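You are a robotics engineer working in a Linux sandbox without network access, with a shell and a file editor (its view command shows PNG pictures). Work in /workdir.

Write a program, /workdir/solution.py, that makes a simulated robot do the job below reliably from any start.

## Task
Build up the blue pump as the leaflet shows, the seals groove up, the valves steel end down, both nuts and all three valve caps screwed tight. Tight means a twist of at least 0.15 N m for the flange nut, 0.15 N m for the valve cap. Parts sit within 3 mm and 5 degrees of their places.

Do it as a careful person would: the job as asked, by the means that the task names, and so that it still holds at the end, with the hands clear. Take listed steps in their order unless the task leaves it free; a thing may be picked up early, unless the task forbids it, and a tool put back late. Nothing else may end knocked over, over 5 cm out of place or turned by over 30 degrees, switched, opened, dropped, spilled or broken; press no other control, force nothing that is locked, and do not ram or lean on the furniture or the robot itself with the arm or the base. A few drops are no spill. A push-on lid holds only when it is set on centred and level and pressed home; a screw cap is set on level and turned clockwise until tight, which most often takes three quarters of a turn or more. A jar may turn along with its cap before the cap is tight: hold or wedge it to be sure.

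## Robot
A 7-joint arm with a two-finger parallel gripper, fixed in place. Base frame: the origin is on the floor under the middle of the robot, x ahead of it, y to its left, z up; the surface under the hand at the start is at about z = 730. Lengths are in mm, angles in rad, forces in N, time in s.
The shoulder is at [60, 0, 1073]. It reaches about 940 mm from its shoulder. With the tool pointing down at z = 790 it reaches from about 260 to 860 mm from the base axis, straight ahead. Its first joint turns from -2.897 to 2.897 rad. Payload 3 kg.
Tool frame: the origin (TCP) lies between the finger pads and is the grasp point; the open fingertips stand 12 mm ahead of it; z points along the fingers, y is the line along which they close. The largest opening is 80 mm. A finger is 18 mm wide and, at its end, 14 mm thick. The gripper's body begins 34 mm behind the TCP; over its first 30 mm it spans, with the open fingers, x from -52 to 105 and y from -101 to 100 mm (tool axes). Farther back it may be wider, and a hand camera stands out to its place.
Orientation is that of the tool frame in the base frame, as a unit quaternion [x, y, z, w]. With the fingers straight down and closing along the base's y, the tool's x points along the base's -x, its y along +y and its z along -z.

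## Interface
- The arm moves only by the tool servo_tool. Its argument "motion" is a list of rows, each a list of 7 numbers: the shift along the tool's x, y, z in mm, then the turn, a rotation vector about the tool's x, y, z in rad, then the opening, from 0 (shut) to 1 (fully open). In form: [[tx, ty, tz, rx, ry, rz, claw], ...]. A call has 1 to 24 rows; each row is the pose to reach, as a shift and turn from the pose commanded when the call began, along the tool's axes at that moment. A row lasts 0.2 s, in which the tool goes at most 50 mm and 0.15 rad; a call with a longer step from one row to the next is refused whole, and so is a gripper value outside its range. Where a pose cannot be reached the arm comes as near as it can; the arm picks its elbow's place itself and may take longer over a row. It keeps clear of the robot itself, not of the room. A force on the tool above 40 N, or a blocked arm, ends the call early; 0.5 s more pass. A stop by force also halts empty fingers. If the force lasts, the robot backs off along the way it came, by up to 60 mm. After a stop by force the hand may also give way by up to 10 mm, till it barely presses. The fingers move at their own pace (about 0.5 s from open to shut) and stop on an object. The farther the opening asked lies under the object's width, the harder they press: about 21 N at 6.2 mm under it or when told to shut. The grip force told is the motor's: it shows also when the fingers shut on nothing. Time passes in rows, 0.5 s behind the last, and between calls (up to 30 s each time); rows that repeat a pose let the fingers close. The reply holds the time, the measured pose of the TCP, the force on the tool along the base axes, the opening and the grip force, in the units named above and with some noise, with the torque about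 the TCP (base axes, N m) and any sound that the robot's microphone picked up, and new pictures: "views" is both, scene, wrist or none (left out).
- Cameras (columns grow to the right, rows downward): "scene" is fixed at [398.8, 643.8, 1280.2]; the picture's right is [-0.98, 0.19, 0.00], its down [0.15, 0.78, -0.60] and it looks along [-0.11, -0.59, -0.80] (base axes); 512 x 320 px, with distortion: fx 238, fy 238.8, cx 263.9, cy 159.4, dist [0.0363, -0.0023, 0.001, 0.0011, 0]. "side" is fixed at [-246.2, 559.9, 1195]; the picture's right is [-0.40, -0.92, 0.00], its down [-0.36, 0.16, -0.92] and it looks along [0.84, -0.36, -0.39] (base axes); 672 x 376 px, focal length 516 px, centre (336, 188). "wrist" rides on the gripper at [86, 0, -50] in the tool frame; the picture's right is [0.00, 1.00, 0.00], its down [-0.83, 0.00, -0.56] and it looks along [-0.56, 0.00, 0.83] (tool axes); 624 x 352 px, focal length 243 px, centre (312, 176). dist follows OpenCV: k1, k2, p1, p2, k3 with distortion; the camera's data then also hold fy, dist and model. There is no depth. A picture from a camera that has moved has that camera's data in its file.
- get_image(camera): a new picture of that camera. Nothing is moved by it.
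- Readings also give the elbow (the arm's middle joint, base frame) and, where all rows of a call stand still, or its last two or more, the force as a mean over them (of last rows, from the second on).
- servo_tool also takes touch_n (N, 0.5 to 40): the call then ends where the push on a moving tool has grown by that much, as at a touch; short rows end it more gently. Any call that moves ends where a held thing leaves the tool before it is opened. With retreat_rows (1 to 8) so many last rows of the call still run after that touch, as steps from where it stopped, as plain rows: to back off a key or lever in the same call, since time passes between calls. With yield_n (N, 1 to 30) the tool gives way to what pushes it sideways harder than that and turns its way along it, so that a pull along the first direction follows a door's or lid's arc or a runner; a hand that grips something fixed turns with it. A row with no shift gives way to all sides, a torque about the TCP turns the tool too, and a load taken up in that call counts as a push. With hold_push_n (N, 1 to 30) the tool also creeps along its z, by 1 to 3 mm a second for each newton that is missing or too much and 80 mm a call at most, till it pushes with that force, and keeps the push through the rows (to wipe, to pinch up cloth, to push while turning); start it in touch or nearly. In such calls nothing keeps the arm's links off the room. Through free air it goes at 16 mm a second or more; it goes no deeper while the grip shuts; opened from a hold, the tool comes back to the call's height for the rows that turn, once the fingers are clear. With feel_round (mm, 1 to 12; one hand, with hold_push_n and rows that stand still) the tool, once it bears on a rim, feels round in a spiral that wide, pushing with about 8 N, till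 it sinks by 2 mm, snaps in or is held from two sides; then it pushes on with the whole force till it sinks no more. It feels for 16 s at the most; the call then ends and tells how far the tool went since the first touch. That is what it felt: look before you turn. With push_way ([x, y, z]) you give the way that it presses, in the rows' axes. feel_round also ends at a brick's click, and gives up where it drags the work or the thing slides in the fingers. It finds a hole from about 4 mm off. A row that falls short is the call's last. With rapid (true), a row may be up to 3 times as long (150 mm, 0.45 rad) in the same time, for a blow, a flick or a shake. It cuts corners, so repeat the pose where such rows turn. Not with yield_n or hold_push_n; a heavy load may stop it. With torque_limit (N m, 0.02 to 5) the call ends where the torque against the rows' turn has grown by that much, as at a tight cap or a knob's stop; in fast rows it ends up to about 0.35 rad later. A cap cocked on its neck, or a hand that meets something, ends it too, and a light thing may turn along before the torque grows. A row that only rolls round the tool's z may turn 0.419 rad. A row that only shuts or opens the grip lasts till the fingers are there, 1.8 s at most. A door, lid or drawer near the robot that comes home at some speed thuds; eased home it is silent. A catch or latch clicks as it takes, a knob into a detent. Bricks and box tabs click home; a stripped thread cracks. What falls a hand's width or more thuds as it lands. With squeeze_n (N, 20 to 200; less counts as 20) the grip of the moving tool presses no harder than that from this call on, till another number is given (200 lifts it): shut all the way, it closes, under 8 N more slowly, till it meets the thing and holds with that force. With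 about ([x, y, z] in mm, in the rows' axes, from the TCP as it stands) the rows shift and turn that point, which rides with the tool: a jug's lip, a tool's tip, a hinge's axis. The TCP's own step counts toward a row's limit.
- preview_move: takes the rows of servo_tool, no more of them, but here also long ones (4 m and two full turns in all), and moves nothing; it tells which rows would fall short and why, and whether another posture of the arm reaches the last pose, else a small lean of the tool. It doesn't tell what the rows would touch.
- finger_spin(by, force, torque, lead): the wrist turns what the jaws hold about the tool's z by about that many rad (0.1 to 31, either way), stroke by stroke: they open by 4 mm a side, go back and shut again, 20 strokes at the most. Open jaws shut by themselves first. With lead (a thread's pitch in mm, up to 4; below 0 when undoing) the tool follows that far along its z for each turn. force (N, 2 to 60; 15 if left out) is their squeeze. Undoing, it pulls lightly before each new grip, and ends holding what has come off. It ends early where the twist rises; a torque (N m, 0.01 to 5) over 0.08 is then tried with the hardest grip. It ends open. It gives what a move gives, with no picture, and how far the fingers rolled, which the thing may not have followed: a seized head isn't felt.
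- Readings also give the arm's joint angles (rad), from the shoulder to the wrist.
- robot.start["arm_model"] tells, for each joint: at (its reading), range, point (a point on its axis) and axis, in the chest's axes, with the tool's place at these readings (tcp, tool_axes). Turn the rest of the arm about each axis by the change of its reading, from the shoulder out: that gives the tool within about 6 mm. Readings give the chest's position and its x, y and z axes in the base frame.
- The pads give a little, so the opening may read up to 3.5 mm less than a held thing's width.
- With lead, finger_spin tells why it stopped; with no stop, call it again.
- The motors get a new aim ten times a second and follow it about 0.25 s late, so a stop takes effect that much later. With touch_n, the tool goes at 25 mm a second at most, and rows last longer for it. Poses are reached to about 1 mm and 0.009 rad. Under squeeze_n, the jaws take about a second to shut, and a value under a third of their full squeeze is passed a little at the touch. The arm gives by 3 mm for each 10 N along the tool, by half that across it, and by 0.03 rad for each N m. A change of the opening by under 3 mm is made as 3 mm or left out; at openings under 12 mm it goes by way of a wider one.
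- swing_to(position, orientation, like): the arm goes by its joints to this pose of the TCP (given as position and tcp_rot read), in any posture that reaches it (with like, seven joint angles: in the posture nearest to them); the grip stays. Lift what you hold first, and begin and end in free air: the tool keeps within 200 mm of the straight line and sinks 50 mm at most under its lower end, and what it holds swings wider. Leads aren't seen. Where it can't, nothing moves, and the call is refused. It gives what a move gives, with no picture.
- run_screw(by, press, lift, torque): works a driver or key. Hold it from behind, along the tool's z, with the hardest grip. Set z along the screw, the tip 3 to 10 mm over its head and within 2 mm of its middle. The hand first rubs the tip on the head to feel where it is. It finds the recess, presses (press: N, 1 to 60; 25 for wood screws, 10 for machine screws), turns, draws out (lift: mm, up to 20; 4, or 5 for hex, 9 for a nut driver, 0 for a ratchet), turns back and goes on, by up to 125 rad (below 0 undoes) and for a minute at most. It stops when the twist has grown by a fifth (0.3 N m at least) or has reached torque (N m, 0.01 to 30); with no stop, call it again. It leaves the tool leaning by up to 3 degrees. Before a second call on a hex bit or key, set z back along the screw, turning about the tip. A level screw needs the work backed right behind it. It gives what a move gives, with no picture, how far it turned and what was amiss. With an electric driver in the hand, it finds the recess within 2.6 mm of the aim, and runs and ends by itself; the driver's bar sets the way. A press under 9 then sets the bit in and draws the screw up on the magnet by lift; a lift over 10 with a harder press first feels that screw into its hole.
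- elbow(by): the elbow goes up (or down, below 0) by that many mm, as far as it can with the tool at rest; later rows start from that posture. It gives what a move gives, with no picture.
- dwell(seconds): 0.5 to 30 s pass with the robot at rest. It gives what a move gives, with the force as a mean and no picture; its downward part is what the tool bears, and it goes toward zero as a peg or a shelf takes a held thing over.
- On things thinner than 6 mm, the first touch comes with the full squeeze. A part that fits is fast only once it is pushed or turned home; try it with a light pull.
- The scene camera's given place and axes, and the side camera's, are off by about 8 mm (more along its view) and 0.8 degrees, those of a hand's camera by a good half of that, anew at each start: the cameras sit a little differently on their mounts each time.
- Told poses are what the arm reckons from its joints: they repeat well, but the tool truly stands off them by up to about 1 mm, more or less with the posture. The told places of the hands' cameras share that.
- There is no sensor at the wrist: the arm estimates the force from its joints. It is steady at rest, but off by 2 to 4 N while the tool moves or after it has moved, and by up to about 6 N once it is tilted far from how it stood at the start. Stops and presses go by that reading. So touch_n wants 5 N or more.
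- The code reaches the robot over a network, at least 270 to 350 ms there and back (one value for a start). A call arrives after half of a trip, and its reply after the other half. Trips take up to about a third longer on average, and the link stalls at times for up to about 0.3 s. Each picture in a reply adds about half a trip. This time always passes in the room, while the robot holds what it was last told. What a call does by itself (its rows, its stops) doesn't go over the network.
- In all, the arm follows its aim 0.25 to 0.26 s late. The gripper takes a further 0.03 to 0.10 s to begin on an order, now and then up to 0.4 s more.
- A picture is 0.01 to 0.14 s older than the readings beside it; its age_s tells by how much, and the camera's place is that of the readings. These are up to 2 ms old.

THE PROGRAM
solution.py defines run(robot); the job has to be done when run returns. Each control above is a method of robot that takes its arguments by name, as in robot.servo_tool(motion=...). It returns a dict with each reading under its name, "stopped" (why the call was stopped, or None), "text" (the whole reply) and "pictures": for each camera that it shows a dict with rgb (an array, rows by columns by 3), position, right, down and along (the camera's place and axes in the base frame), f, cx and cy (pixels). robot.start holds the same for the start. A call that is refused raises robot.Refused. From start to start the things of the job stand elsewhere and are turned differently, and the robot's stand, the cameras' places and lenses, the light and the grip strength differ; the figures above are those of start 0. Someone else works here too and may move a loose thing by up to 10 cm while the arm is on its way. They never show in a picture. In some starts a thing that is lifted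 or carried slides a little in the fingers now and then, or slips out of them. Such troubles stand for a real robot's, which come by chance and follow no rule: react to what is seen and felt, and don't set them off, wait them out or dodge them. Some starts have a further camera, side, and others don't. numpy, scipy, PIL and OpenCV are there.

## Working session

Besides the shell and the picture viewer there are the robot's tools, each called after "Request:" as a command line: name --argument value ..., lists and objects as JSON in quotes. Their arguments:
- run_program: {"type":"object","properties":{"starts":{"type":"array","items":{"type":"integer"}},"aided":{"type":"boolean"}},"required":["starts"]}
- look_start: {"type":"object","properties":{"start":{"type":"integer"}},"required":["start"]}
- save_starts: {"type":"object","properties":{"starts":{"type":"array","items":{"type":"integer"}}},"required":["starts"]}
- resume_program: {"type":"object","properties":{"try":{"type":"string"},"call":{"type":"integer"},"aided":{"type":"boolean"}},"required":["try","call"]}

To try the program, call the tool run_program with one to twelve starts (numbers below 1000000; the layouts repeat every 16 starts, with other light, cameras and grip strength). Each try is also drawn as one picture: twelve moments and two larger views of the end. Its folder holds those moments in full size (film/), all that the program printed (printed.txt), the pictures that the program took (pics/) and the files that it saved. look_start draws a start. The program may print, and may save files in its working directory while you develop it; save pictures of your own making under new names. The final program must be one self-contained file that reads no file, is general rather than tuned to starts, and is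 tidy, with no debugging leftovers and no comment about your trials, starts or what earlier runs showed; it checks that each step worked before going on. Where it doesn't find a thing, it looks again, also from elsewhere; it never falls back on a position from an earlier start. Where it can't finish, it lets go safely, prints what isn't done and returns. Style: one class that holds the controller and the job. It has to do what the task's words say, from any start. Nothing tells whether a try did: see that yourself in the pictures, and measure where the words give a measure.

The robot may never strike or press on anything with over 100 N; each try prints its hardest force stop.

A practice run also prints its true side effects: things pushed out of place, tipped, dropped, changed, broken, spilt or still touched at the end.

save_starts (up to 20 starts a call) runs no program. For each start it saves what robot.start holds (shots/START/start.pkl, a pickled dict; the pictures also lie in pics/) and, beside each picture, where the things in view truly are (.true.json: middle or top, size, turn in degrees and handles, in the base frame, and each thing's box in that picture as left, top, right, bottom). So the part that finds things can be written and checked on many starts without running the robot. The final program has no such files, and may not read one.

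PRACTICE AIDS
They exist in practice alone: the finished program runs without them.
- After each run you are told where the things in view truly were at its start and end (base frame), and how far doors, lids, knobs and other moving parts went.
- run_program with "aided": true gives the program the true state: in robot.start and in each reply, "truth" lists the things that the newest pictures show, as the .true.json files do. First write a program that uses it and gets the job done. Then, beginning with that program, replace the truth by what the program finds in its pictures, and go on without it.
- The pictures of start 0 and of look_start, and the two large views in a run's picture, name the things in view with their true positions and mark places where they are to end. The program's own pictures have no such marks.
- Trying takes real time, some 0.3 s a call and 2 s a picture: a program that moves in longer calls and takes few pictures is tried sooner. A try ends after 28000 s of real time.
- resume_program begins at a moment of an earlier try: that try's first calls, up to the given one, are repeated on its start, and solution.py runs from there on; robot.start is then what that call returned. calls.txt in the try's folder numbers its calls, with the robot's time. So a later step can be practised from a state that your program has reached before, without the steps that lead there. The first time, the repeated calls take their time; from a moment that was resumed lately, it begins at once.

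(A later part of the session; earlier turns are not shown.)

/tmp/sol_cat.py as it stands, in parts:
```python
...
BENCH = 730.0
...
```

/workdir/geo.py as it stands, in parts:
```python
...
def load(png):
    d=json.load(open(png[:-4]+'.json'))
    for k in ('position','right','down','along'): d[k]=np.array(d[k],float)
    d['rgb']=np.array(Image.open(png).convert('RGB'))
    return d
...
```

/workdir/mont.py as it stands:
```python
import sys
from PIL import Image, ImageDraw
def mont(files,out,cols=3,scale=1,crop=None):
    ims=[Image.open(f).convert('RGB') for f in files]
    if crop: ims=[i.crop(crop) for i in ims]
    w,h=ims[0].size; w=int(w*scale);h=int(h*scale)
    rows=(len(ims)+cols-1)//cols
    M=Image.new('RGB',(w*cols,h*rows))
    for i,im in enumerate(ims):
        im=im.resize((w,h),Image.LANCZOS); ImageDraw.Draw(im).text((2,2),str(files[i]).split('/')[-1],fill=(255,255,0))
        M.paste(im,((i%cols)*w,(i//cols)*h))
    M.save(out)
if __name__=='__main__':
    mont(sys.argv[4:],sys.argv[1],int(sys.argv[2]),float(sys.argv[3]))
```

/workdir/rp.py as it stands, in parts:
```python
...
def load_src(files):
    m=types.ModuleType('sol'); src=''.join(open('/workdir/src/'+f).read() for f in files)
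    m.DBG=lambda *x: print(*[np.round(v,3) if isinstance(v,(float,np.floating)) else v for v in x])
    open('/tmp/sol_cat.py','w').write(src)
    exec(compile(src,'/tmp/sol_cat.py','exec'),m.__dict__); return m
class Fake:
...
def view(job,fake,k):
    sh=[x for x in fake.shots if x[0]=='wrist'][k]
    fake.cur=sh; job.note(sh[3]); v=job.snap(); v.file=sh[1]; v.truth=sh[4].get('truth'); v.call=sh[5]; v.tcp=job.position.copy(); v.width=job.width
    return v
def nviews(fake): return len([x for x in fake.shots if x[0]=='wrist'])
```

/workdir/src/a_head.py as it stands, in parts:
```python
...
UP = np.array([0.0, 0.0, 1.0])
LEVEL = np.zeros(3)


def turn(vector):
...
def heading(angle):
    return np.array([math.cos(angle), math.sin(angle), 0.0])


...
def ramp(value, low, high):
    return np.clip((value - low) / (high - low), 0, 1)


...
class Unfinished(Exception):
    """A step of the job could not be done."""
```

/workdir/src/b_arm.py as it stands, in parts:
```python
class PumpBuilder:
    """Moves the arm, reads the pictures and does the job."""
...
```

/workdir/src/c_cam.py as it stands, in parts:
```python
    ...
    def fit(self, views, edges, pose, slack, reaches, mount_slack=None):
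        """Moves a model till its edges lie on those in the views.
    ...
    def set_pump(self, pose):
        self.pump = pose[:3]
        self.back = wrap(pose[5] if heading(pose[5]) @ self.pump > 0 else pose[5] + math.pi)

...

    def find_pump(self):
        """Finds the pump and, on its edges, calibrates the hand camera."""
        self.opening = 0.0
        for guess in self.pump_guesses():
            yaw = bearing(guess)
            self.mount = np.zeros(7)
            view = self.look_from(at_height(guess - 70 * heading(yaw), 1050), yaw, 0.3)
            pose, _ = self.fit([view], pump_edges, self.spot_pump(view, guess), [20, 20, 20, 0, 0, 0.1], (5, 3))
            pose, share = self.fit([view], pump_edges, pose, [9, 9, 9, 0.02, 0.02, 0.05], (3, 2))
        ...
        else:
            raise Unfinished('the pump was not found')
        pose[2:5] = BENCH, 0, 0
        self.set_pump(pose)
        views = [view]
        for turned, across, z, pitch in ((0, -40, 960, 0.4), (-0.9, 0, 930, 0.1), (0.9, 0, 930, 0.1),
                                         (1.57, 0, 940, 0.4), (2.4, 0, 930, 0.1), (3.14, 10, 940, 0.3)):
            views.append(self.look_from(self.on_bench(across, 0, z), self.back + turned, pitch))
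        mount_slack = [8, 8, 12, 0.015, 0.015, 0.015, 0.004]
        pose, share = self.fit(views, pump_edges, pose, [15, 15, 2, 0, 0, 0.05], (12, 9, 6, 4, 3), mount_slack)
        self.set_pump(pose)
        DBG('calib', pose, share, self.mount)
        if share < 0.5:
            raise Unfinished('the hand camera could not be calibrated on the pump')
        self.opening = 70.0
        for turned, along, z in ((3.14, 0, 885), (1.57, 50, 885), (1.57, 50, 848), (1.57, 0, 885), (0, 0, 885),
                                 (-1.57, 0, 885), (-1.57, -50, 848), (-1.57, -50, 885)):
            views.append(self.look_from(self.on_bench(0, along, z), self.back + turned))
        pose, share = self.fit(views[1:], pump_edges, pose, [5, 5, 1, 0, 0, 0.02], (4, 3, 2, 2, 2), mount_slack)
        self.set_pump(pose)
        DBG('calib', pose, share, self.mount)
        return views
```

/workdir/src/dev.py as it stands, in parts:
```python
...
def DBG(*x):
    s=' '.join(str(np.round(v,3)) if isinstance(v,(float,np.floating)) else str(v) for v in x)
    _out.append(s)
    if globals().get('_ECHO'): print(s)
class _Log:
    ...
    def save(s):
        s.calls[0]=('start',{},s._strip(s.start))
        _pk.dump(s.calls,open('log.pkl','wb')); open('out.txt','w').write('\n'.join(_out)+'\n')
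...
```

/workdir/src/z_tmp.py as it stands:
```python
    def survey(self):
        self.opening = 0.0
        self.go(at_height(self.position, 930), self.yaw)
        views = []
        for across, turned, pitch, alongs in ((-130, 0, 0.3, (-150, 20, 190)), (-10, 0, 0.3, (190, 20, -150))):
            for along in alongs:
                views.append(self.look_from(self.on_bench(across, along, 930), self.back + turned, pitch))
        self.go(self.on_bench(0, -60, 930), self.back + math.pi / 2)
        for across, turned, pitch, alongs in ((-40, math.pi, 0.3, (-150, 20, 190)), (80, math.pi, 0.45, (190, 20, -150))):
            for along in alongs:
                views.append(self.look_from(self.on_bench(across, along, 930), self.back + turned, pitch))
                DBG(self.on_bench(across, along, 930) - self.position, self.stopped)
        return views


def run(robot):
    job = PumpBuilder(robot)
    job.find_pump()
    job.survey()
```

```bash
cd /workdir && python3 - <<'EOF'
s=open('src/c_cam.py').read()
old=s[s.index("        mount_slack = [8, 8, 12"):s.index("        self.opening = 70.0")]
new='''        pose = self.calibrate(views, pose)
        self.set_pump(pose)
'''
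s=s.replace(old,new)
s=s.replace("(4, 3, 2, 2, 2), mount_slack)","(4, 3, 2, 2, 2), MOUNT_SLACK)")
s=s.replace('''    def find_pump(self):''','''    def calibrate(self, views, pose):
        """Fits the pump's pose and the camera's mount, taking the views in one by one. Starts over from
        other guesses of the mount till the edges match."""
        chance = np.random.default_rng(0)
        for attempt in range(15):
            self.mount = 0.6 * min(attempt, 1) * MOUNT_SLACK * chance.normal(size=7)
            fitted = pose
            for count in range(1, len(views) + 1):
                fitted, share = self.fit(views[:count], pump_edges, fitted, [15, 15, 1, 0, 0, 0.05], (9, 6, 4, 3),
                                         MOUNT_SLACK)
            DBG('calib', attempt, fitted, share, self.mount)
            if share > 0.66:
                return fitted
        raise Unfinished('the hand camera could not be calibrated on the pump')

    def find_pump(self):''')
open('src/c_cam.py','w').write(s)
s=open('src/a_head.py').read()
s=s.replace("LEVEL = np.zeros(3)\n","LEVEL = np.zeros(3)\nMOUNT_SLACK = np.array([8, 8, 12, 0.015, 0.015, 0.015, 0.004])    # how far the hand camera's data may be off\n")
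open('src/a_head.py','w').write(s)
EOF
cat src/a_head.py src/b_arm.py src/c_cam.py src/z_tmp.py src/dev.py > solution.py
```

```text
(no output)
```

Request:
run_program --starts '[3,4,8,9,10,11,12,13,14,15]' --aided true

```text
start 3: the program ran to its end; ended at 82 s after 57 calls; force stops 0; side effects: none; picture: runs/023_start3/film.png
truly, at the start (base frame, mm): alloy pump head middle [390.0, 189.0, 755.0], turned 149.0 degrees; hollow dowel middle [621.0, 352.0, 736.0], turned -18.0 degrees; hollow dowel middle [565.0, 392.0, 736.0], turned -132.0 degrees; seal retainer middle [292.0, 361.0, 735.0], turned 112.0 degrees; cup seal middle [218.0, 385.0, 734.0], turned -40.0 degrees; cage valve middle [579.0, 123.0, 742.0], turned -60.0 degrees; seal retainer middle [534.0, 460.0, 735.0], turned 120.0 degrees; cup seal middle [388.0, 434.0, 734.0], turned 52.0 degrees; cage valve middle [560.0, 166.0, 742.0], turned -34.0 degrees; seal retainer middle [421.0, 498.0, 735.0], turned -174.0 degrees; cup seal middle [432.0, 617.0, 734.0], turned 57.0 degrees; cage valve middle [671.0, 277.0, 742.0], turned -24.0 degrees; flange nut middle [762.0, 246.0, 737.0], turned 129.0 degrees; flange nut middle [606.0, 435.0, 737.0], turned -133.0 degrees; valve cap middle [479.0, 65.0, 739.0], turned -70.0 degrees; valve cap middle [499.0, 217.0, 739.0], turned -134.0 degrees
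truly, at the end (base frame, mm): alloy pump head middle [390.0, 189.0, 755.0], turned 149.0 degrees; hollow dowel middle [621.0, 352.0, 736.0], turned -18.0 degrees; hollow dowel middle [565.0, 392.0, 736.0], turned -132.0 degrees; seal retainer middle [292.0, 361.0, 735.0], turned 112.0 degrees; cup seal middle [218.0, 385.0, 734.0], turned -40.0 degrees; cage valve middle [579.0, 123.0, 742.0], turned -60.0 degrees; seal retainer middle [534.0, 460.0, 735.0], turned 120.0 degrees; cup seal middle [388.0, 434.0, 734.0], turned 52.0 degrees; cage valve middle [560.0, 166.0, 742.0], turned -34.0 degrees; seal retainer middle [421.0, 498.0, 735.0], turned -174.0 degrees; cup seal middle [432.0, 617.0, 734.0], turned 57.0 degrees; cage valve middle [671.0, 277.0, 742.0], turned -24.0 degrees; flange nut middle [762.0, 246.0, 737.0], turned 129.0 degrees; flange nut middle [606.0, 435.0, 737.0], turned -133.0 degrees; valve cap middle [479.0, 65.0, 739.0], turned -70.0 degrees; valve cap middle [499.0, 217.0, 739.0], turned -134.0 degrees

start 4: the program ran to its end; ended at 80 s after 57 calls; force stops 0; side effects: none; picture: runs/023_start4/film.png
truly, at the start (base frame, mm): alloy pump head middle [396.0, 318.0, 755.0], turned 122.0 degrees; hollow dowel middle [252.0, 416.0, 736.0], turned 127.0 degrees; hollow dowel middle [330.0, 658.0, 736.0], turned 168.0 degrees; seal retainer middle [179.0, 390.0, 735.0], turned -42.0 degrees; cup seal middle [326.0, 243.0, 734.0], turned 125.0 degrees; cage valve middle [487.0, 69.0, 742.0], turned -158.0 degrees; seal retainer middle [480.0, 544.0, 735.0], turned 160.0 degrees; cup seal middle [512.0, 480.0, 734.0], turned -98.0 degrees; cage valve middle [442.0, 143.0, 742.0], turned -130.0 degrees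; seal retainer middle [333.0, 521.0, 735.0], turned 14.0 degrees; cup seal middle [388.0, 601.0, 734.0], turned -88.0 degrees; cage valve middle [633.0, 290.0, 742.0], turned -38.0 degrees; flange nut middle [769.0, 303.0, 737.0], turned -59.0 degrees; flange nut middle [705.0, 285.0, 737.0], turned 131.0 degrees; valve cap middle [386.0, 194.0, 739.0], turned -123.0 degrees; valve cap middle [558.0, 53.0, 739.0], turned 10.0 degrees
truly, at the end (base frame, mm): alloy pump head middle [396.0, 318.0, 755.0], turned 122.0 degrees; hollow dowel middle [252.0, 416.0, 736.0], turned 127.0 degrees; hollow dowel middle [330.0, 658.0, 736.0], turned 168.0 degrees; seal retainer middle [179.0, 390.0, 735.0], turned -42.0 degrees; cup seal middle [326.0, 243.0, 734.0], turned 125.0 degrees; cage valve middle [487.0, 69.0, 742.0], turned -158.0 degrees; seal retainer middle [480.0, 544.0, 735.0], turned 160.0 degrees; cup seal middle [512.0, 480.0, 734.0], turned -98.0 degrees; cage valve middle [442.0, 143.0, 742.0], turned -130.0 degrees; seal retainer middle [333.0, 521.0, 735.0], turned 14.0 degrees; cup seal middle [388.0, 601.0, 734.0], turned -88.0 degrees; cage valve middle [633.0, 290.0, 742.0], turned -38.0 degrees; flange nut middle [769.0, 303.0, 737.0], turned -59.0 degrees; flange nut middle [705.0, 285.0, 737.0], turned 131.0 degrees; valve cap middle [386.0, 194.0, 739.0], turned -123.0 degrees; valve cap middle [558.0, 53.0, 739.0], turned 10.0 degrees

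start 8: the program ran to its end; ended at 78 s after 57 calls; force stops 0; side effects: none; picture: runs/023_start8/film.png
truly, at the start (base frame, mm): alloy pump head middle [316.0, 345.0, 755.0], turned -66.0 degrees; hollow dowel middle [473.0, 531.0, 736.0], turned 74.0 degrees; hollow dowel middle [379.0, 600.0, 736.0], turned -83.0 degrees; seal retainer middle [296.0, 558.0, 735.0], turned 2.0 degrees; cup seal middle [280.0, 242.0, 734.0], turned 20.0 degrees; cage valve middle [456.0, 194.0, 742.0], turned -56.0 degrees; seal retainer middle [177.0, 463.0, 735.0], turned -155.0 degrees; cup seal middle [541.0, 493.0, 734.0], turned -45.0 degrees; cage valve middle [411.0, 253.0, 742.0], turned -133.0 degrees; seal retainer middle [108.0, 493.0, 735.0], turned -161.0 degrees; cup seal middle [413.0, 540.0, 734.0], turned 3.0 degrees; cage valve middle [580.0, 371.0, 742.0], turned 137.0 degrees; flange nut middle [579.0, 441.0, 737.0], turned -172.0 degrees; flange nut middle [548.0, 263.0, 737.0], turned -146.0 degrees; valve cap middle [419.0, 162.0, 739.0], turned -64.0 degrees; valve cap middle [457.0, 286.0, 739.0], turned -104.0 degrees
truly, at the end (base frame, mm): alloy pump head middle [316.0, 345.0, 755.0], turned -66.0 degrees; hollow dowel middle [473.0, 531.0, 736.0], turned 74.0 degrees; hollow dowel middle [379.0, 600.0, 736.0], turned -83.0 degrees; seal retainer middle [296.0, 558.0, 735.0], turned 2.0 degrees; cup seal middle [280.0, 242.0, 734.0], turned 20.0 degrees; cage valve middle [456.0, 194.0, 742.0], turned -56.0 degrees; seal retainer middle [177.0, 463.0, 735.0], turned -155.0 degrees; cup seal middle [541.0, 493.0, 734.0], turned -45.0 degrees; cage valve middle [411.0, 253.0, 742.0], turned -133.0 degrees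; seal retainer middle [108.0, 493.0, 735.0], turned -161.0 degrees; cup seal middle [413.0, 540.0, 734.0], turned 3.0 degrees; cage valve middle [580.0, 371.0, 742.0], turned 137.0 degrees; flange nut middle [579.0, 441.0, 737.0], turned -172.0 degrees; flange nut middle [548.0, 263.0, 737.0], turned -146.0 degrees; valve cap middle [419.0, 162.0, 739.0], turned -64.0 degrees; valve cap middle [457.0, 286.0, 739.0], turned -104.0 degrees

start 9: the program ran to its end; ended at 77 s after 57 calls; force stops 0; side effects: none; picture: runs/023_start9/film.png
truly, at the start (base frame, mm): alloy pump head middle [304.0, 409.0, 755.0], turned -175.0 degrees; hollow dowel middle [84.0, 612.0, 736.0], turned -134.0 degrees; hollow dowel middle [80.0, 512.0, 736.0], turned -94.0 degrees; seal retainer middle [161.0, 442.0, 735.0], turned 177.0 degrees; cup seal middle [128.0, 366.0, 734.0], turned 111.0 degrees; cage valve middle [521.0, 496.0, 742.0], turned 13.0 degrees; seal retainer middle [282.0, 477.0, 735.0], turned -177.0 degrees; cup seal middle [120.0, 543.0, 734.0], turned -1.0 degrees; cage valve middle [507.0, 441.0, 742.0], turned 64.0 degrees; seal retainer middle [358.0, 655.0, 735.0], turned -93.0 degrees; cup seal middle [224.0, 685.0, 734.0], turned -109.0 degrees; cage valve middle [415.0, 643.0, 742.0], turned -107.0 degrees; flange nut middle [464.0, 629.0, 737.0], turned 132.0 degrees; flange nut middle [304.0, 657.0, 737.0], turned 124.0 degrees; valve cap middle [582.0, 451.0, 739.0], turned -62.0 degrees; valve cap middle [426.0, 472.0, 739.0], turned 18.0 degrees
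truly, at the end (base frame, mm): alloy pump head middle [304.0, 409.0, 755.0], turned -175.0 degrees; hollow dowel middle [84.0, 612.0, 736.0], turned -134.0 degrees; hollow dowel middle [80.0, 512.0, 736.0], turned -94.0 degrees; seal retainer middle [161.0, 442.0, 735.0], turned 177.0 degrees; cup seal middle [128.0, 366.0, 734.0], turned 111.0 degrees; cage valve middle [521.0, 496.0, 742.0], turned 13.0 degrees; seal retainer middle [282.0, 477.0, 735.0], turned -177.0 degrees; cup seal middle [120.0, 543.0, 734.0], turned -1.0 degrees; cage valve middle [507.0, 441.0, 742.0], turned 64.0 degrees; seal retainer middle [358.0, 655.0, 735.0], turned -93.0 degrees; cup seal middle [224.0, 685.0, 734.0], turned -109.0 degrees; cage valve middle [415.0, 643.0, 742.0], turned -107.0 degrees; flange nut middle [464.0, 629.0, 737.0], turned 132.0 degrees; flange nut middle [304.0, 657.0, 737.0], turned 124.0 degrees; valve cap middle [582.0, 451.0, 739.0], turned -62.0 degrees; valve cap middle [426.0, 472.0, 739.0], turned 18.0 degrees

start 10: the program ran to its end; ended at 79 s after 57 calls; force stops 0; side effects: none; picture: runs/023_start10/film.png
truly, at the start (base frame, mm): alloy pump head middle [446.0, -134.0, 755.0], turned -95.0 degrees; hollow dowel middle [455.0, 92.0, 736.0], turned 12.0 degrees; hollow dowel middle [373.0, -117.0, 736.0], turned -102.0 degrees; seal retainer middle [374.0, -203.0, 735.0], turned -5.0 degrees; cup seal middle [376.0, -9.0, 734.0], turned 70.0 degrees; cage valve middle [434.0, -311.0, 742.0], turned -93.0 degrees; seal retainer middle [627.0, -257.0, 735.0], turned 148.0 degrees; cup seal middle [665.0, -75.0, 734.0], turned 161.0 degrees; cage valve middle [508.0, -319.0, 742.0], turned -30.0 degrees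; seal retainer middle [661.0, -135.0, 735.0], turned -41.0 degrees; cup seal middle [654.0, -19.0, 734.0], turned -177.0 degrees; cage valve middle [650.0, -309.0, 742.0], turned -75.0 degrees; flange nut middle [654.0, -197.0, 737.0], turned -175.0 degrees; flange nut middle [744.0, -459.0, 737.0], turned -17.0 degrees; valve cap middle [354.0, -398.0, 739.0], turned -8.0 degrees; valve cap middle [415.0, -425.0, 739.0], turned -95.0 degrees
truly, at the end (base frame, mm): alloy pump head middle [446.0, -134.0, 755.0], turned -95.0 degrees; hollow dowel middle [455.0, 92.0, 736.0], turned 12.0 degrees; hollow dowel middle [373.0, -117.0, 736.0], turned -102.0 degrees; seal retainer middle [374.0, -203.0, 735.0], turned -5.0 degrees; cup seal middle [376.0, -9.0, 734.0], turned 70.0 degrees; cage valve middle [434.0, -311.0, 742.0], turned -93.0 degrees; seal retainer middle [627.0, -257.0, 735.0], turned 148.0 degrees; cup seal middle [665.0, -75.0, 734.0], turned 161.0 degrees; cage valve middle [508.0, -319.0, 742.0], turned -30.0 degrees; seal retainer middle [661.0, -135.0, 735.0], turned -41.0 degrees; cup seal middle [654.0, -19.0, 734.0], turned -177.0 degrees; cage valve middle [650.0, -309.0, 742.0], turned -75.0 degrees; flange nut middle [654.0, -197.0, 737.0], turned -175.0 degrees; flange nut middle [744.0, -459.0, 737.0], turned -17.0 degrees; valve cap middle [354.0, -398.0, 739.0], turned -8.0 degrees; valve cap middle [415.0, -425.0, 739.0], turned -95.0 degrees

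start 11: the program ran to its end; ended at 80 s after 57 calls; force stops 0; side effects: none; picture: runs/023_start11/film.png
truly, at the start (base frame, mm): alloy pump head middle [335.0, 267.0, 755.0], turned 159.0 degrees; hollow dowel middle [322.0, 625.0, 736.0], turned -156.0 degrees; hollow dowel middle [535.0, 475.0, 736.0], turned -163.0 degrees; seal retainer middle [193.0, 491.0, 735.0], turned -11.0 degrees; cup seal middle [187.0, 374.0, 734.0], turned 149.0 degrees; cage valve middle [518.0, 182.0, 742.0], turned -27.0 degrees; seal retainer middle [499.0, 548.0, 735.0], turned -31.0 degrees; cup seal middle [360.0, 519.0, 734.0], turned -79.0 degrees; cage valve middle [482.0, 204.0, 742.0], turned -36.0 degrees; seal retainer middle [285.0, 467.0, 735.0], turned -2.0 degrees; cup seal middle [584.0, 406.0, 734.0], turned -133.0 degrees; cage valve middle [705.0, 367.0, 742.0], turned -95.0 degrees; flange nut middle [736.0, 246.0, 737.0], turned 140.0 degrees; flange nut middle [646.0, 422.0, 737.0], turned 94.0 degrees; valve cap middle [629.0, 76.0, 739.0], turned -75.0 degrees; valve cap middle [562.0, 148.0, 739.0], turned 169.0 degrees
truly, at the end (base frame, mm): alloy pump head middle [335.0, 267.0, 755.0], turned 159.0 degrees; hollow dowel middle [322.0, 625.0, 736.0], turned -156.0 degrees; hollow dowel middle [535.0, 475.0, 736.0], turned -163.0 degrees; seal retainer middle [193.0, 491.0, 735.0], turned -11.0 degrees; cup seal middle [187.0, 374.0, 734.0], turned 149.0 degrees; cage valve middle [518.0, 182.0, 742.0], turned -27.0 degrees; seal retainer middle [499.0, 548.0, 735.0], turned -31.0 degrees; cup seal middle [360.0, 519.0, 734.0], turned -79.0 degrees; cage valve middle [482.0, 204.0, 742.0], turned -36.0 degrees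; seal retainer middle [285.0, 467.0, 735.0], turned -2.0 degrees; cup seal middle [584.0, 406.0, 734.0], turned -133.0 degrees; cage valve middle [705.0, 367.0, 742.0], turned -95.0 degrees; flange nut middle [736.0, 246.0, 737.0], turned 140.0 degrees; flange nut middle [646.0, 422.0, 737.0], turned 94.0 degrees; valve cap middle [629.0, 76.0, 739.0], turned -75.0 degrees; valve cap middle [562.0, 148.0, 739.0], turned 169.0 degrees

start 12: the program ran to its end; ended at 77 s after 57 calls; force stops 0; side effects: none; picture: runs/023_start12/film.png
truly, at the start (base frame, mm): alloy pump head middle [360.0, 151.0, 755.0], turned -65.0 degrees; hollow dowel middle [294.0, 522.0, 736.0], turned 141.0 degrees; hollow dowel middle [215.0, 401.0, 736.0], turned -180.0 degrees; seal retainer middle [329.0, 342.0, 735.0], turned 34.0 degrees; cup seal middle [282.0, 312.0, 734.0], turned -100.0 degrees; cage valve middle [486.0, 72.0, 742.0], turned -56.0 degrees; seal retainer middle [268.0, 422.0, 735.0], turned 169.0 degrees; cup seal middle [366.0, 551.0, 734.0], turned 82.0 degrees; cage valve middle [529.0, 142.0, 742.0], turned -6.0 degrees; seal retainer middle [423.0, 233.0, 735.0], turned 141.0 degrees; cup seal middle [513.0, 381.0, 734.0], turned 53.0 degrees; cage valve middle [662.0, 300.0, 742.0], turned -29.0 degrees; flange nut middle [589.0, 372.0, 737.0], turned 178.0 degrees; flange nut middle [763.0, 170.0, 737.0], turned 101.0 degrees; valve cap middle [609.0, -4.0, 739.0], turned -133.0 degrees; valve cap middle [591.0, 55.0, 739.0], turned -32.0 degrees
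truly, at the end (base frame, mm): alloy pump head middle [360.0, 151.0, 755.0], turned -65.0 degrees; hollow dowel middle [294.0, 522.0, 736.0], turned 141.0 degrees; hollow dowel middle [215.0, 401.0, 736.0], turned -180.0 degrees; seal retainer middle [329.0, 342.0, 735.0], turned 34.0 degrees; cup seal middle [282.0, 312.0, 734.0], turned -100.0 degrees; cage valve middle [486.0, 72.0, 742.0], turned -56.0 degrees; seal retainer middle [268.0, 422.0, 735.0], turned 169.0 degrees; cup seal middle [366.0, 551.0, 734.0], turned 82.0 degrees; cage valve middle [529.0, 142.0, 742.0], turned -6.0 degrees; seal retainer middle [423.0, 233.0, 735.0], turned 141.0 degrees; cup seal middle [513.0, 381.0, 734.0], turned 53.0 degrees; cage valve middle [662.0, 300.0, 742.0], turned -29.0 degrees; flange nut middle [589.0, 372.0, 737.0], turned 178.0 degrees; flange nut middle [763.0, 170.0, 737.0], turned 101.0 degrees; valve cap middle [609.0, -4.0, 739.0], turned -133.0 degrees; valve cap middle [591.0, 55.0, 739.0], turned -32.0 degrees

start 13: the program ran to its end; ended at 78 s after 57 calls; force stops 0; side effects: none; picture: runs/023_start13/film.png
truly, at the start (base frame, mm): alloy pump head middle [326.0, 271.0, 755.0], turned -42.0 degrees; hollow dowel middle [544.0, 312.0, 736.0], turned 15.0 degrees; hollow dowel middle [318.0, 363.0, 736.0], turned -180.0 degrees; seal retainer middle [157.0, 407.0, 735.0], turned -63.0 degrees; cup seal middle [54.0, 439.0, 734.0], turned -47.0 degrees; cage valve middle [502.0, 150.0, 742.0], turned -15.0 degrees; seal retainer middle [319.0, 675.0, 735.0], turned 178.0 degrees; cup seal middle [288.0, 623.0, 734.0], turned 138.0 degrees; cage valve middle [490.0, 223.0, 742.0], turned -20.0 degrees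; seal retainer middle [258.0, 471.0, 735.0], turned 151.0 degrees; cup seal middle [412.0, 578.0, 734.0], turned 106.0 degrees; cage valve middle [551.0, 233.0, 742.0], turned -4.0 degrees; flange nut middle [538.0, 99.0, 737.0], turned 40.0 degrees; flange nut middle [598.0, 369.0, 737.0], turned -28.0 degrees; valve cap middle [347.0, 149.0, 739.0], turned -122.0 degrees; valve cap middle [587.0, 199.0, 739.0], turned 43.0 degrees
truly, at the end (base frame, mm): alloy pump head middle [326.0, 271.0, 755.0], turned -42.0 degrees; hollow dowel middle [544.0, 312.0, 736.0], turned 15.0 degrees; hollow dowel middle [318.0, 363.0, 736.0], turned -180.0 degrees; seal retainer middle [157.0, 407.0, 735.0], turned -63.0 degrees; cup seal middle [54.0, 439.0, 734.0], turned -47.0 degrees; cage valve middle [502.0, 150.0, 742.0], turned -15.0 degrees; seal retainer middle [319.0, 675.0, 735.0], turned 178.0 degrees; cup seal middle [288.0, 623.0, 734.0], turned 138.0 degrees; cage valve middle [490.0, 223.0, 742.0], turned -20.0 degrees; seal retainer middle [258.0, 471.0, 735.0], turned 151.0 degrees; cup seal middle [412.0, 578.0, 734.0], turned 106.0 degrees; cage valve middle [551.0, 233.0, 742.0], turned -4.0 degrees; flange nut middle [538.0, 99.0, 737.0], turned 40.0 degrees; flange nut middle [598.0, 369.0, 737.0], turned -28.0 degrees; valve cap middle [347.0, 149.0, 739.0], turned -122.0 degrees; valve cap middle [587.0, 199.0, 739.0], turned 43.0 degrees

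start 14: the program ran to its end; ended at 78 s after 57 calls; force stops 0; side effects: none; picture: runs/023_start14/film.png
truly, at the start (base frame, mm): alloy pump head middle [445.0, 205.0, 755.0], turned -45.0 degrees; hollow dowel middle [603.0, 374.0, 736.0], turned 62.0 degrees; hollow dowel middle [334.0, 477.0, 736.0], turned -135.0 degrees; seal retainer middle [361.0, 381.0, 735.0], turned -48.0 degrees; cup seal middle [248.0, 301.0, 734.0], turned 125.0 degrees; cage valve middle [638.0, 18.0, 742.0], turned -45.0 degrees; seal retainer middle [348.0, 216.0, 735.0], turned -31.0 degrees; cup seal middle [476.0, 459.0, 734.0], turned 159.0 degrees; cage valve middle [702.0, 145.0, 742.0], turned 29.0 degrees; seal retainer middle [224.0, 388.0, 735.0], turned -3.0 degrees; cup seal middle [651.0, 345.0, 734.0], turned -39.0 degrees; cage valve middle [677.0, 217.0, 742.0], turned -44.0 degrees; flange nut middle [776.0, 186.0, 737.0], turned -93.0 degrees; flange nut middle [869.0, 238.0, 737.0], turned 32.0 degrees; valve cap middle [425.0, 118.0, 739.0], turned 58.0 degrees; valve cap middle [643.0, 189.0, 739.0], turned 108.0 degrees
truly, at the end (base frame, mm): alloy pump head middle [445.0, 205.0, 755.0], turned -45.0 degrees; hollow dowel middle [603.0, 374.0, 736.0], turned 62.0 degrees; hollow dowel middle [334.0, 477.0, 736.0], turned -135.0 degrees; seal retainer middle [361.0, 381.0, 735.0], turned -48.0 degrees; cup seal middle [248.0, 301.0, 734.0], turned 125.0 degrees; cage valve middle [638.0, 18.0, 742.0], turned -45.0 degrees; seal retainer middle [348.0, 216.0, 735.0], turned -31.0 degrees; cup seal middle [476.0, 459.0, 734.0], turned 159.0 degrees; cage valve middle [702.0, 145.0, 742.0], turned 29.0 degrees; seal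 retainer middle [224.0, 388.0, 735.0], turned -3.0 degrees; cup seal middle [651.0, 345.0, 734.0], turned -39.0 degrees; cage valve middle [677.0, 217.0, 742.0], turned -44.0 degrees; flange nut middle [776.0, 186.0, 737.0], turned -93.0 degrees; flange nut middle [869.0, 238.0, 737.0], turned 32.0 degrees; valve cap middle [425.0, 118.0, 739.0], turned 58.0 degrees; valve cap middle [643.0, 189.0, 739.0], turned 108.0 degrees

start 15: the program ran to its end; ended at 81 s after 57 calls; force stops 0; side effects: none; picture: runs/023_start15/film.png
truly, at the start (base frame, mm): alloy pump head middle [421.0, 313.0, 755.0], turned 130.0 degrees; hollow dowel middle [514.0, 299.0, 736.0], turned -142.0 degrees; hollow dowel middle [529.0, 511.0, 736.0], turned 84.0 degrees; seal retainer middle [393.0, 664.0, 735.0], turned 101.0 degrees; cup seal middle [326.0, 445.0, 734.0], turned 34.0 degrees; cage valve middle [580.0, 170.0, 742.0], turned -64.0 degrees; seal retainer middle [581.0, 460.0, 735.0], turned -118.0 degrees; cup seal middle [308.0, 334.0, 734.0], turned -60.0 degrees; cage valve middle [605.0, 202.0, 742.0], turned -13.0 degrees; seal retainer middle [423.0, 517.0, 735.0], turned -89.0 degrees; cup seal middle [271.0, 482.0, 734.0], turned -174.0 degrees; cage valve middle [554.0, 224.0, 742.0], turned 36.0 degrees; flange nut middle [472.0, 564.0, 737.0], turned 138.0 degrees; flange nut middle [727.0, 223.0, 737.0], turned 66.0 degrees; valve cap middle [419.0, 205.0, 739.0], turned -23.0 degrees; valve cap middle [507.0, 189.0, 739.0], turned -76.0 degrees
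truly, at the end (base frame, mm): alloy pump head middle [421.0, 313.0, 755.0], turned 130.0 degrees; hollow dowel middle [514.0, 299.0, 736.0], turned -142.0 degrees; hollow dowel middle [529.0, 511.0, 736.0], turned 84.0 degrees; seal retainer middle [393.0, 664.0, 735.0], turned 101.0 degrees; cup seal middle [326.0, 445.0, 734.0], turned 34.0 degrees; cage valve middle [580.0, 170.0, 742.0], turned -64.0 degrees; seal retainer middle [581.0, 460.0, 735.0], turned -118.0 degrees; cup seal middle [308.0, 334.0, 734.0], turned -60.0 degrees; cage valve middle [605.0, 202.0, 742.0], turned -13.0 degrees; seal retainer middle [423.0, 517.0, 735.0], turned -89.0 degrees; cup seal middle [271.0, 482.0, 734.0], turned -174.0 degrees; cage valve middle [554.0, 224.0, 742.0], turned 36.0 degrees; flange nut middle [472.0, 564.0, 737.0], turned 138.0 degrees; flange nut middle [727.0, 223.0, 737.0], turned 66.0 degrees; valve cap middle [419.0, 205.0, 739.0], turned -23.0 degrees; valve cap middle [507.0, 189.0, 739.0], turned -76.0 degrees
```

```bash
cd /workdir && for s in 3 4 8 9 10 11 12 13 14 15; do echo == $s $(grep -c guess runs/023_start$s/out.txt) $(grep calib runs/023_start$s/out.txt | cut -c1-75); done
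cat > mkds.py <<'EOF'
from rp import *
S=load_src(['a_head.py','b_arm.py','c_cam.py']); S.DBG=lambda *a:None
D={}
for s in range(16):
    run=f'runs/023_start{s}' if os.path.exists(f'runs/023_start{s}') else f'runs/022_start{s}'
    fk=Fake(run); job=S.PumpBuilder(fk)
    gs=[l for l in open(run+'/out.txt') if l.startswith('guess')]
    pose0=np.array(gs[-1].split('[')[2].split(']')[0].split(),float); pose0[2:5]=730,0,0
    k0=len(gs)-1
    V=[view(job,fk,k0+k) for k in range(7)]
    pose=job.calibrate(V,pose0)
    V+=[view(job,fk,k0+k) for k in range(7,15)]
    pose,sh=job.fit(V[1:],S.pump_edges,pose,[5,5,1,0,0,.02],(4,3,2,2,2),S.MOUNT_SLACK); job.set_pump(pose)
    V=[view(job,fk,k) for k in range(k0,nviews(fk))]
    T={}
    for c in fk.calls:
        for t in c[2].get('truth') or []:
            p=t.get('middle') or t.get('top'); T[(t['name'],round(p[0]),round(p[1]))]=t
    for v in V:
        v.truth=None
        if hasattr(v,'smooth'): del v.smooth
    D[s]=dict(views=V,mount=job.mount,pose=pose,truth=list(T.values()),run=run)
    import collections
    print(s,pose[:3],np.degrees(job.back).round(1),round(sh,2),len(V),dict(collections.Counter(k[0] for k in T)))
pickle.dump(D,open('v/ds.pkl','wb'))
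print(D[0]['truth'][0])
EOF
python3 mkds.py
```

```text
== 3 1 calib 0 [505.761 336.108 729.772 0. 0. 0.788] 0.832 [-1.92 -3. calib [505.804 336.167 729.673 0. 0. 0.787] 0.815 [-1.74 -3.30
== 4 1 calib 0 [471.171 370.809 730.419 0. 0. 0.787] 0.826 [-1.075 -2. calib [471.088 370.844 730.414 0. 0. 0.787] 0.764 [-1.006 -2.35
== 8 1 calib 0 [434.99 406.956 730.757 0. 0. 0.788] 0.817 [ 1.794 -0. calib [434.94 406.903 730.84 0. 0. 0.786] 0.798 [ 1.762 -1.08
== 9 1 calib 0 [320.275 544.33 731.368 0. 0. -1.575] 0.795 [ 1.213 -1. calib [320.442 544.367 731.398 0. 0. -1.575] 0.74 [ 0.841 -1.397
== 10 1 calib 0 [ 544.756 -170.411 730.209 0. 0. -0.001] 0.869 [-5.6 calib [ 544.802 -170.318 730.416 0. 0. -0.001] 0.851 [-5.636
== 11 1 calib 0 [474.576 371.67 739.586 0. 0. 0.805] 0.631 [ -3.473 calib 1 [470.55 371.46 729.41 0. 0. 0.786] 0.878 [ 1.83 - calib [470.513 371.316 729.689 0. 0. 0.787] 0.846 [ 1.585 -3.
== 12 1 calib 0 [470.252 300.79 732.318 0. 0. 0.793] 0.752 [-2.322 -0. calib [470.257 300.893 731.948 0. 0. 0.787] 0.702 [-2.251 -0.61
== 13 1 calib 0 [399.889 371.637 729.079 0. 0. 0.788] 0.848 [-3.463 -1. calib [399.82 371.638 730.524 0. 0. 0.786] 0.861 [-3.391 -1.24
== 14 1 calib 0 [542.074 299.85 730.615 0. 0. 0.784] 0.842 [-1.252 -0. calib [541.994 299.889 730.228 0. 0. 0.785] 0.784 [-1.237 -0.49
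== 15 1 calib 0 [541.417 371.379 730.79 0. 0. 0.787] 0.804 [-0.164 4. calib [541.463 371.312 730.667 0. 0. 0.786] 0.786 [-0.129 4.Traceback (most recent call last):
  File "/workdir/mkds.py", line 18, in <module>
    p=t.get('middle') or t.get('top'); T[(t['name'],round(p[0]),round(p[1]))]=t
                                                          ~^^^
TypeError: 'NoneType' object is not subscriptable
```

```bash
cd /workdir && python3 - <<'EOF'
s=open('src/c_cam.py').read()
old=s[s.index("        chance = np.random.default_rng(0)"):s.index("    def find_pump(self):")]
new='''        chance = np.random.default_rng(0)
        best = 0.0, pose, self.mount
        for attempt in range(15):
            self.mount = 0.6 * min(attempt, 1) * MOUNT_SLACK * chance.normal(size=7)
            fitted = pose
            for count in range(1, len(views) + 1):
                fitted, share = self.fit(views[:count], pump_edges, fitted, [15, 15, 1, 0, 0, 0.05], (9, 6, 4, 3),
                                         MOUNT_SLACK)
            if share > best[0] and abs(fitted[2] - BENCH) < 5:
                best = share, fitted, self.mount
            if attempt >= 2 and best[0] > 0.7:
                break
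        share, pose, self.mount = best
        DBG('calib', attempt, pose, share, self.mount)
        if share < 0.55:
            raise Unfinished('the hand camera could not be calibrated on the pump')
        return pose

'''
s=s.replace(old,new)
open('src/c_cam.py','w').write(s)
s=open('mkds.py').read()
s=s.replace("p=t.get('middle') or t.get('top'); T[","p=t.get('middle') or t.get('top')\n            if p is None: ODD[t['name']]=t; continue\n            T[").replace("D={}","D={};ODD={}")+"print(ODD)\n"
open('mkds.py','w').write(s)
EOF
python3 mkds.py | cut -c1-400
```

```text
0 [575.15  336.155 728.766] 45.1 0.85 27 {}
1 [595.016 -69.599 730.415] 0.1 0.83 27 {}
2 [ 406.061 -505.213  730.299] -45.2 0.8 27 {}
3 [505.805 336.165 729.68 ] 45.1 0.81 27 {}
4 [471.092 370.844 730.416] 45.1 0.77 27 {}
5 [ 595.483 -168.649  730.39 ] 0.1 0.81 27 {}
6 [ 442.503 -470.453  730.263] -45.0 0.78 27 {}
7 [495.387 -70.276 730.507] -0.0 0.74 27 {}
8 [434.94  406.902 730.84 ] 45.0 0.8 27 {}
9 [320.441 544.368 731.4  ] 89.8 0.74 27 {}
10 [ 544.801 -170.317  730.418] -0.1 0.85 27 {}
11 [470.513 371.318 729.69 ] 45.1 0.85 27 {}
12 [470.253 300.892 731.966] 45.1 0.7 27 {}
13 [399.814 371.632 730.897] 45.1 0.86 27 {}
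14 [541.996 299.888 730.232] 45.0 0.78 27 {}
15 [541.465 371.31  730.656] 45.0 0.79 27 {}Traceback (most recent call last):
  File "/workdir/mkds.py", line 28, in <module>
    print(D[0]['truth'][0])
          ~~~~~~~~~~~~~^^^
IndexError: list index out of range
```

```bash
cd /workdir && python3 - <<'EOF'
import pickle
c=pickle.load(open('runs/023_start3/log.pkl','rb'))
print(c[0][2]['truth'][:2]); print([ (i,len(x[2].get('truth') or [])) for i,x in enumerate(c)])
EOF
```

```text
[{'name': 'alloy pump head', 'centre': [390.0, 189.0, 755.0], 'size': [210.0, 48.0, 49.0], 'yaw': 149.0, 'tilt': 0, 'foot_top_z': [730.0, 779.0]}, {'name': 'hollow dowel', 'centre': [621.0, 352.0, 736.0], 'size': [15.0, 15.0, 12.0], 'yaw': -18.0, 'tilt': 0, 'foot_top_z': [730.0, 742.0]}]
[(0, 16), (1, 16), (2, 16), (3, 16), (4, 16), (5, 16), (6, 16), (7, 16), (8, 16), (9, 16), (10, 16), (11, 16), (12, 16), (13, 16), (14, 16), (15, 16), (16, 16), (17, 16), (18, 16), (19, 16), (20, 16), (21, 16), (22, 16), (23, 16), (24, 16), (25, 16), (26, 16), (27, 16), (28, 16), (29, 16), (30, 16), (31, 16), (32, 16), (33, 16), (34, 16), (35, 16), (36, 16), (37, 16), (38, 16), (39, 16), (40, 16), (41, 16), (42, 16), (43, 16), (44, 16), (45, 16), (46, 16), (47, 16), (48, 16), (49, 16), (50, 16), (51, 16), (52, 16), (53, 16), (54, 16), (55, 16), (56, 16), (57, 16)]
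```

```bash
cd /workdir && sed -i "s/p=t.get('middle') or t.get('top')/p=t.get('centre')/; s/^print(D\[0\].*$//" mkds.py && python3 mkds.py | cut -c1-260 | sed 's/alloy pump //; s/hollow //; s/seal ret/ret/; s/flange //; s/cage //'
cat > t6.py <<'EOF'
from rp import *
S=load_src(['a_head.py','b_arm.py','c_cam.py'])
D=pickle.load(open('v/ds.pkl','rb'))
import collections
R=collections.defaultdict(list)
for s,d in D.items():
    job=S.PumpBuilder(Fake(d['run'])); job.set_pump(d['pose'])
    for t in d['truth']:
        o=np.array(t['centre'])-job.pump; R[t['name']].append((o@S.heading(job.back),o@S.heading(job.back+np.pi/2),np.hypot(t['centre'][0]-60,t['centre'][1])))
for k,v in R.items():
    v=np.array(v); print(k,len(v),v.min(0).round(),v.max(0).round())
EOF
python3 t6.py
```

```text
0 [575.15  336.155 728.766] 45.1 0.85 27 {'head': 1, 'dowel': 2, 'retainer': 3, 'cup seal': 3, 'valve': 3, 'nut': 2, 'valve cap': 2}
1 [595.016 -69.599 730.415] 0.1 0.83 27 {'head': 1, 'dowel': 2, 'retainer': 3, 'cup seal': 3, 'valve': 3, 'nut': 2, 'valve cap': 2}
2 [ 406.061 -505.213  730.299] -45.2 0.8 27 {'head': 1, 'dowel': 2, 'retainer': 3, 'cup seal': 3, 'valve': 3, 'nut': 2, 'valve cap': 2}
3 [505.805 336.165 729.68 ] 45.1 0.81 27 {'head': 1, 'dowel': 2, 'retainer': 3, 'cup seal': 3, 'valve': 3, 'nut': 2, 'valve cap': 2}
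4 [471.092 370.844 730.416] 45.1 0.77 27 {'head': 1, 'dowel': 2, 'retainer': 3, 'cup seal': 3, 'valve': 3, 'nut': 2, 'valve cap': 2}
5 [ 595.483 -168.649  730.39 ] 0.1 0.81 27 {'head': 1, 'dowel': 2, 'retainer': 3, 'cup seal': 3, 'valve': 3, 'nut': 2, 'valve cap': 3}
6 [ 442.503 -470.453  730.263] -45.0 0.78 27 {'head': 1, 'dowel': 2, 'retainer': 3, 'cup seal': 3, 'valve': 3, 'nut': 2, 'valve cap': 2}
7 [495.387 -70.276 730.507] -0.0 0.74 27 {'head': 1, 'dowel': 2, 'retainer': 3, 'cup seal': 3, 'valve': 3, 'nut': 2, 'valve cap': 2}
8 [434.94  406.902 730.84 ] 45.0 0.8 27 {'head': 1, 'dowel': 2, 'retainer': 3, 'cup seal': 3, 'valve': 3, 'nut': 2, 'valve cap': 2}
9 [320.441 544.368 731.4  ] 89.8 0.74 27 {'head': 1, 'dowel': 2, 'retainer': 3, 'cup seal': 3, 'valve': 3, 'nut': 2, 'valve cap': 2}
10 [ 544.801 -170.317  730.418] -0.1 0.85 27 {'head': 1, 'dowel': 2, 'retainer': 3, 'cup seal': 3, 'valve': 3, 'nut': 2, 'valve cap': 2}
11 [470.513 371.318 729.69 ] 45.1 0.85 27 {'head': 1, 'dowel': 2, 'retainer': 3, 'cup seal': 3, 'valve': 3, 'nut': 2, 'valve cap': 2}
12 [470.253 300.892 731.966] 45.1 0.7 27 {'head': 1, 'dowel': 2, 'retainer': 3, 'cup seal': 3, 'valve': 3, 'nut': 2, 'valve cap': 2}
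13 [399.814 371.632 730.897] 45.1 0.86 27 {'head': 1, 'dowel': 2, 'retainer': 3, 'cup seal': 3, 'valve': 3, 'nut': 2, 'valve cap': 3}
14 [541.996 299.888 730.232] 45.0 0.78 27 {'head': 1, 'dowel': 2, 'retainer': 3, 'cup seal': 3, 'valve': 3, 'nut': 2, 'valve cap': 2}
15 [541.465 371.31  730.656] 45.0 0.79 27 {'head': 1, 'dowel': 2, 'retainer': 3, 'cup seal': 3, 'valve': 3, 'nut': 2, 'valve cap': 2}
{}
alloy pump head 16 [-205.  -60.  317.] [-90. 111. 504.]
hollow dowel 32 [-191. -144.  334.] [162. 307. 768.]
seal retainer 48 [-215. -172.  301.] [239. 312. 847.]
cup seal 48 [-226.  -63.  316.] [185. 321. 802.]
cage valve 48 [-203. -267.  383.] [163. -14. 745.]
flange nut 32 [ -95. -319.  488.] [200. 185. 843.]
valve cap 34 [-211. -321.  251.] [144.  63. 738.]
```

```bash
cd /workdir && python3 mont.py v/m.png 3 0.85 $(ls runs/023_start12/pics/*_wrist.png | tail -12)
```

```text
(no output)
```

View /workdir/v/m.png

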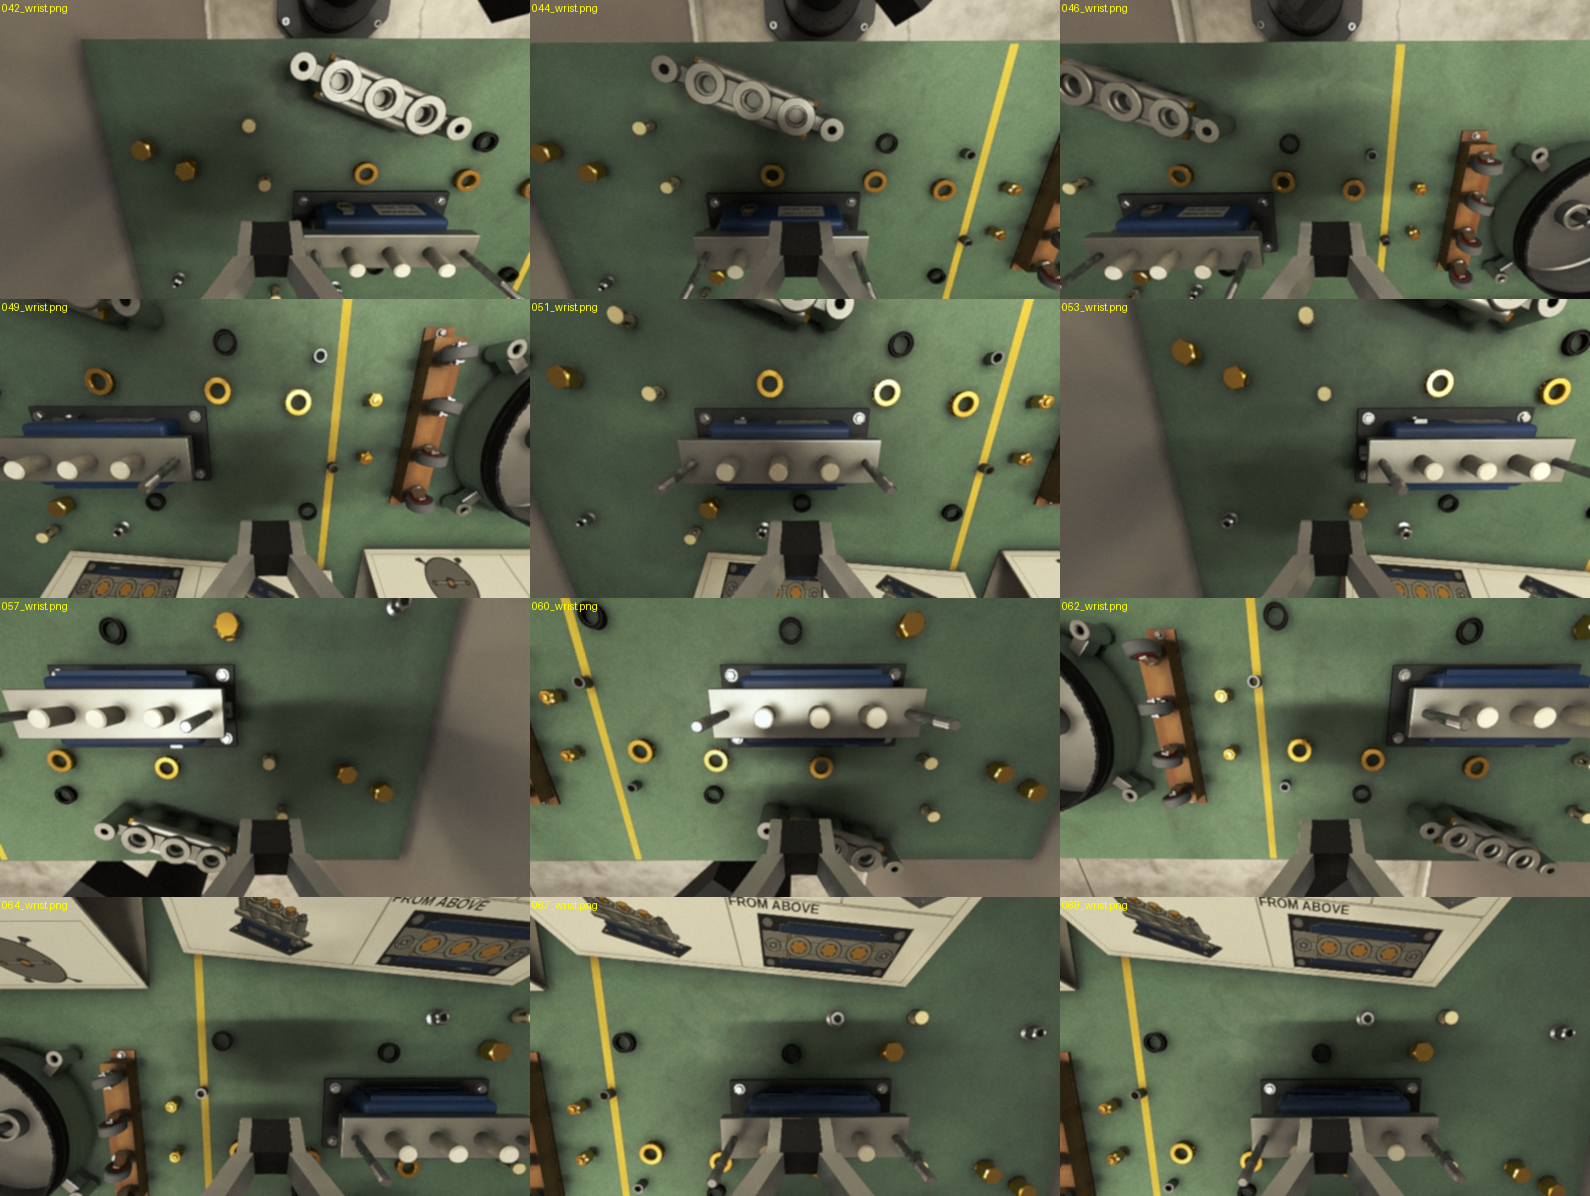

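```bash
cd /workdir && for s in 0 1 2 5 6 7; do grep -H '^\[' runs/022_start$s/out.txt | grep -v None | cut -c1-260; done;  for s in 3 4 8 9 10 11 12 13 14 15; do grep -H '^\[' runs/023_start$s/out.txt | grep -v None| cut -c1-260; done; tail -4 runs/023_start12/out.txt
cat > t7.py <<'EOF'
from rp import *
S=load_src(['a_head.py','b_arm.py','c_cam.py'])
D=pickle.load(open('v/ds.pkl','rb'))
rows=[]
for s in (12,2,9):
    d=D[s]; job=S.PumpBuilder(Fake(d['run'])); job.set_pump(d['pose']); job.mount=d['mount']
    v=d['views'][19]
    L=np.log(cv2.GaussianBlur(v.rgb.astype(np.float32),(0,0),0.8)+6); r,g,b=cv2.split(L)
    def im(x,lo,hi): return cv2.cvtColor((255*S.ramp(x,lo,hi)).astype(np.uint8),cv2.COLOR_GRAY2RGB)
    rows.append(np.hstack([v.rgb,im(g-(r+b)/2,-0.1,0.35),im(r-b,-0.2,0.8)]))
Image.fromarray(np.vstack(rows)).save('v/m.png')
EOF
python3 t7.py
```

```text
[-0.556 -0.223  0.9  ] None
[ 0.26  -0.422 -0.3  ] None
[ 120.577 -120.522   -1.6  ] None
wall 79.377 cpu 1.523
```

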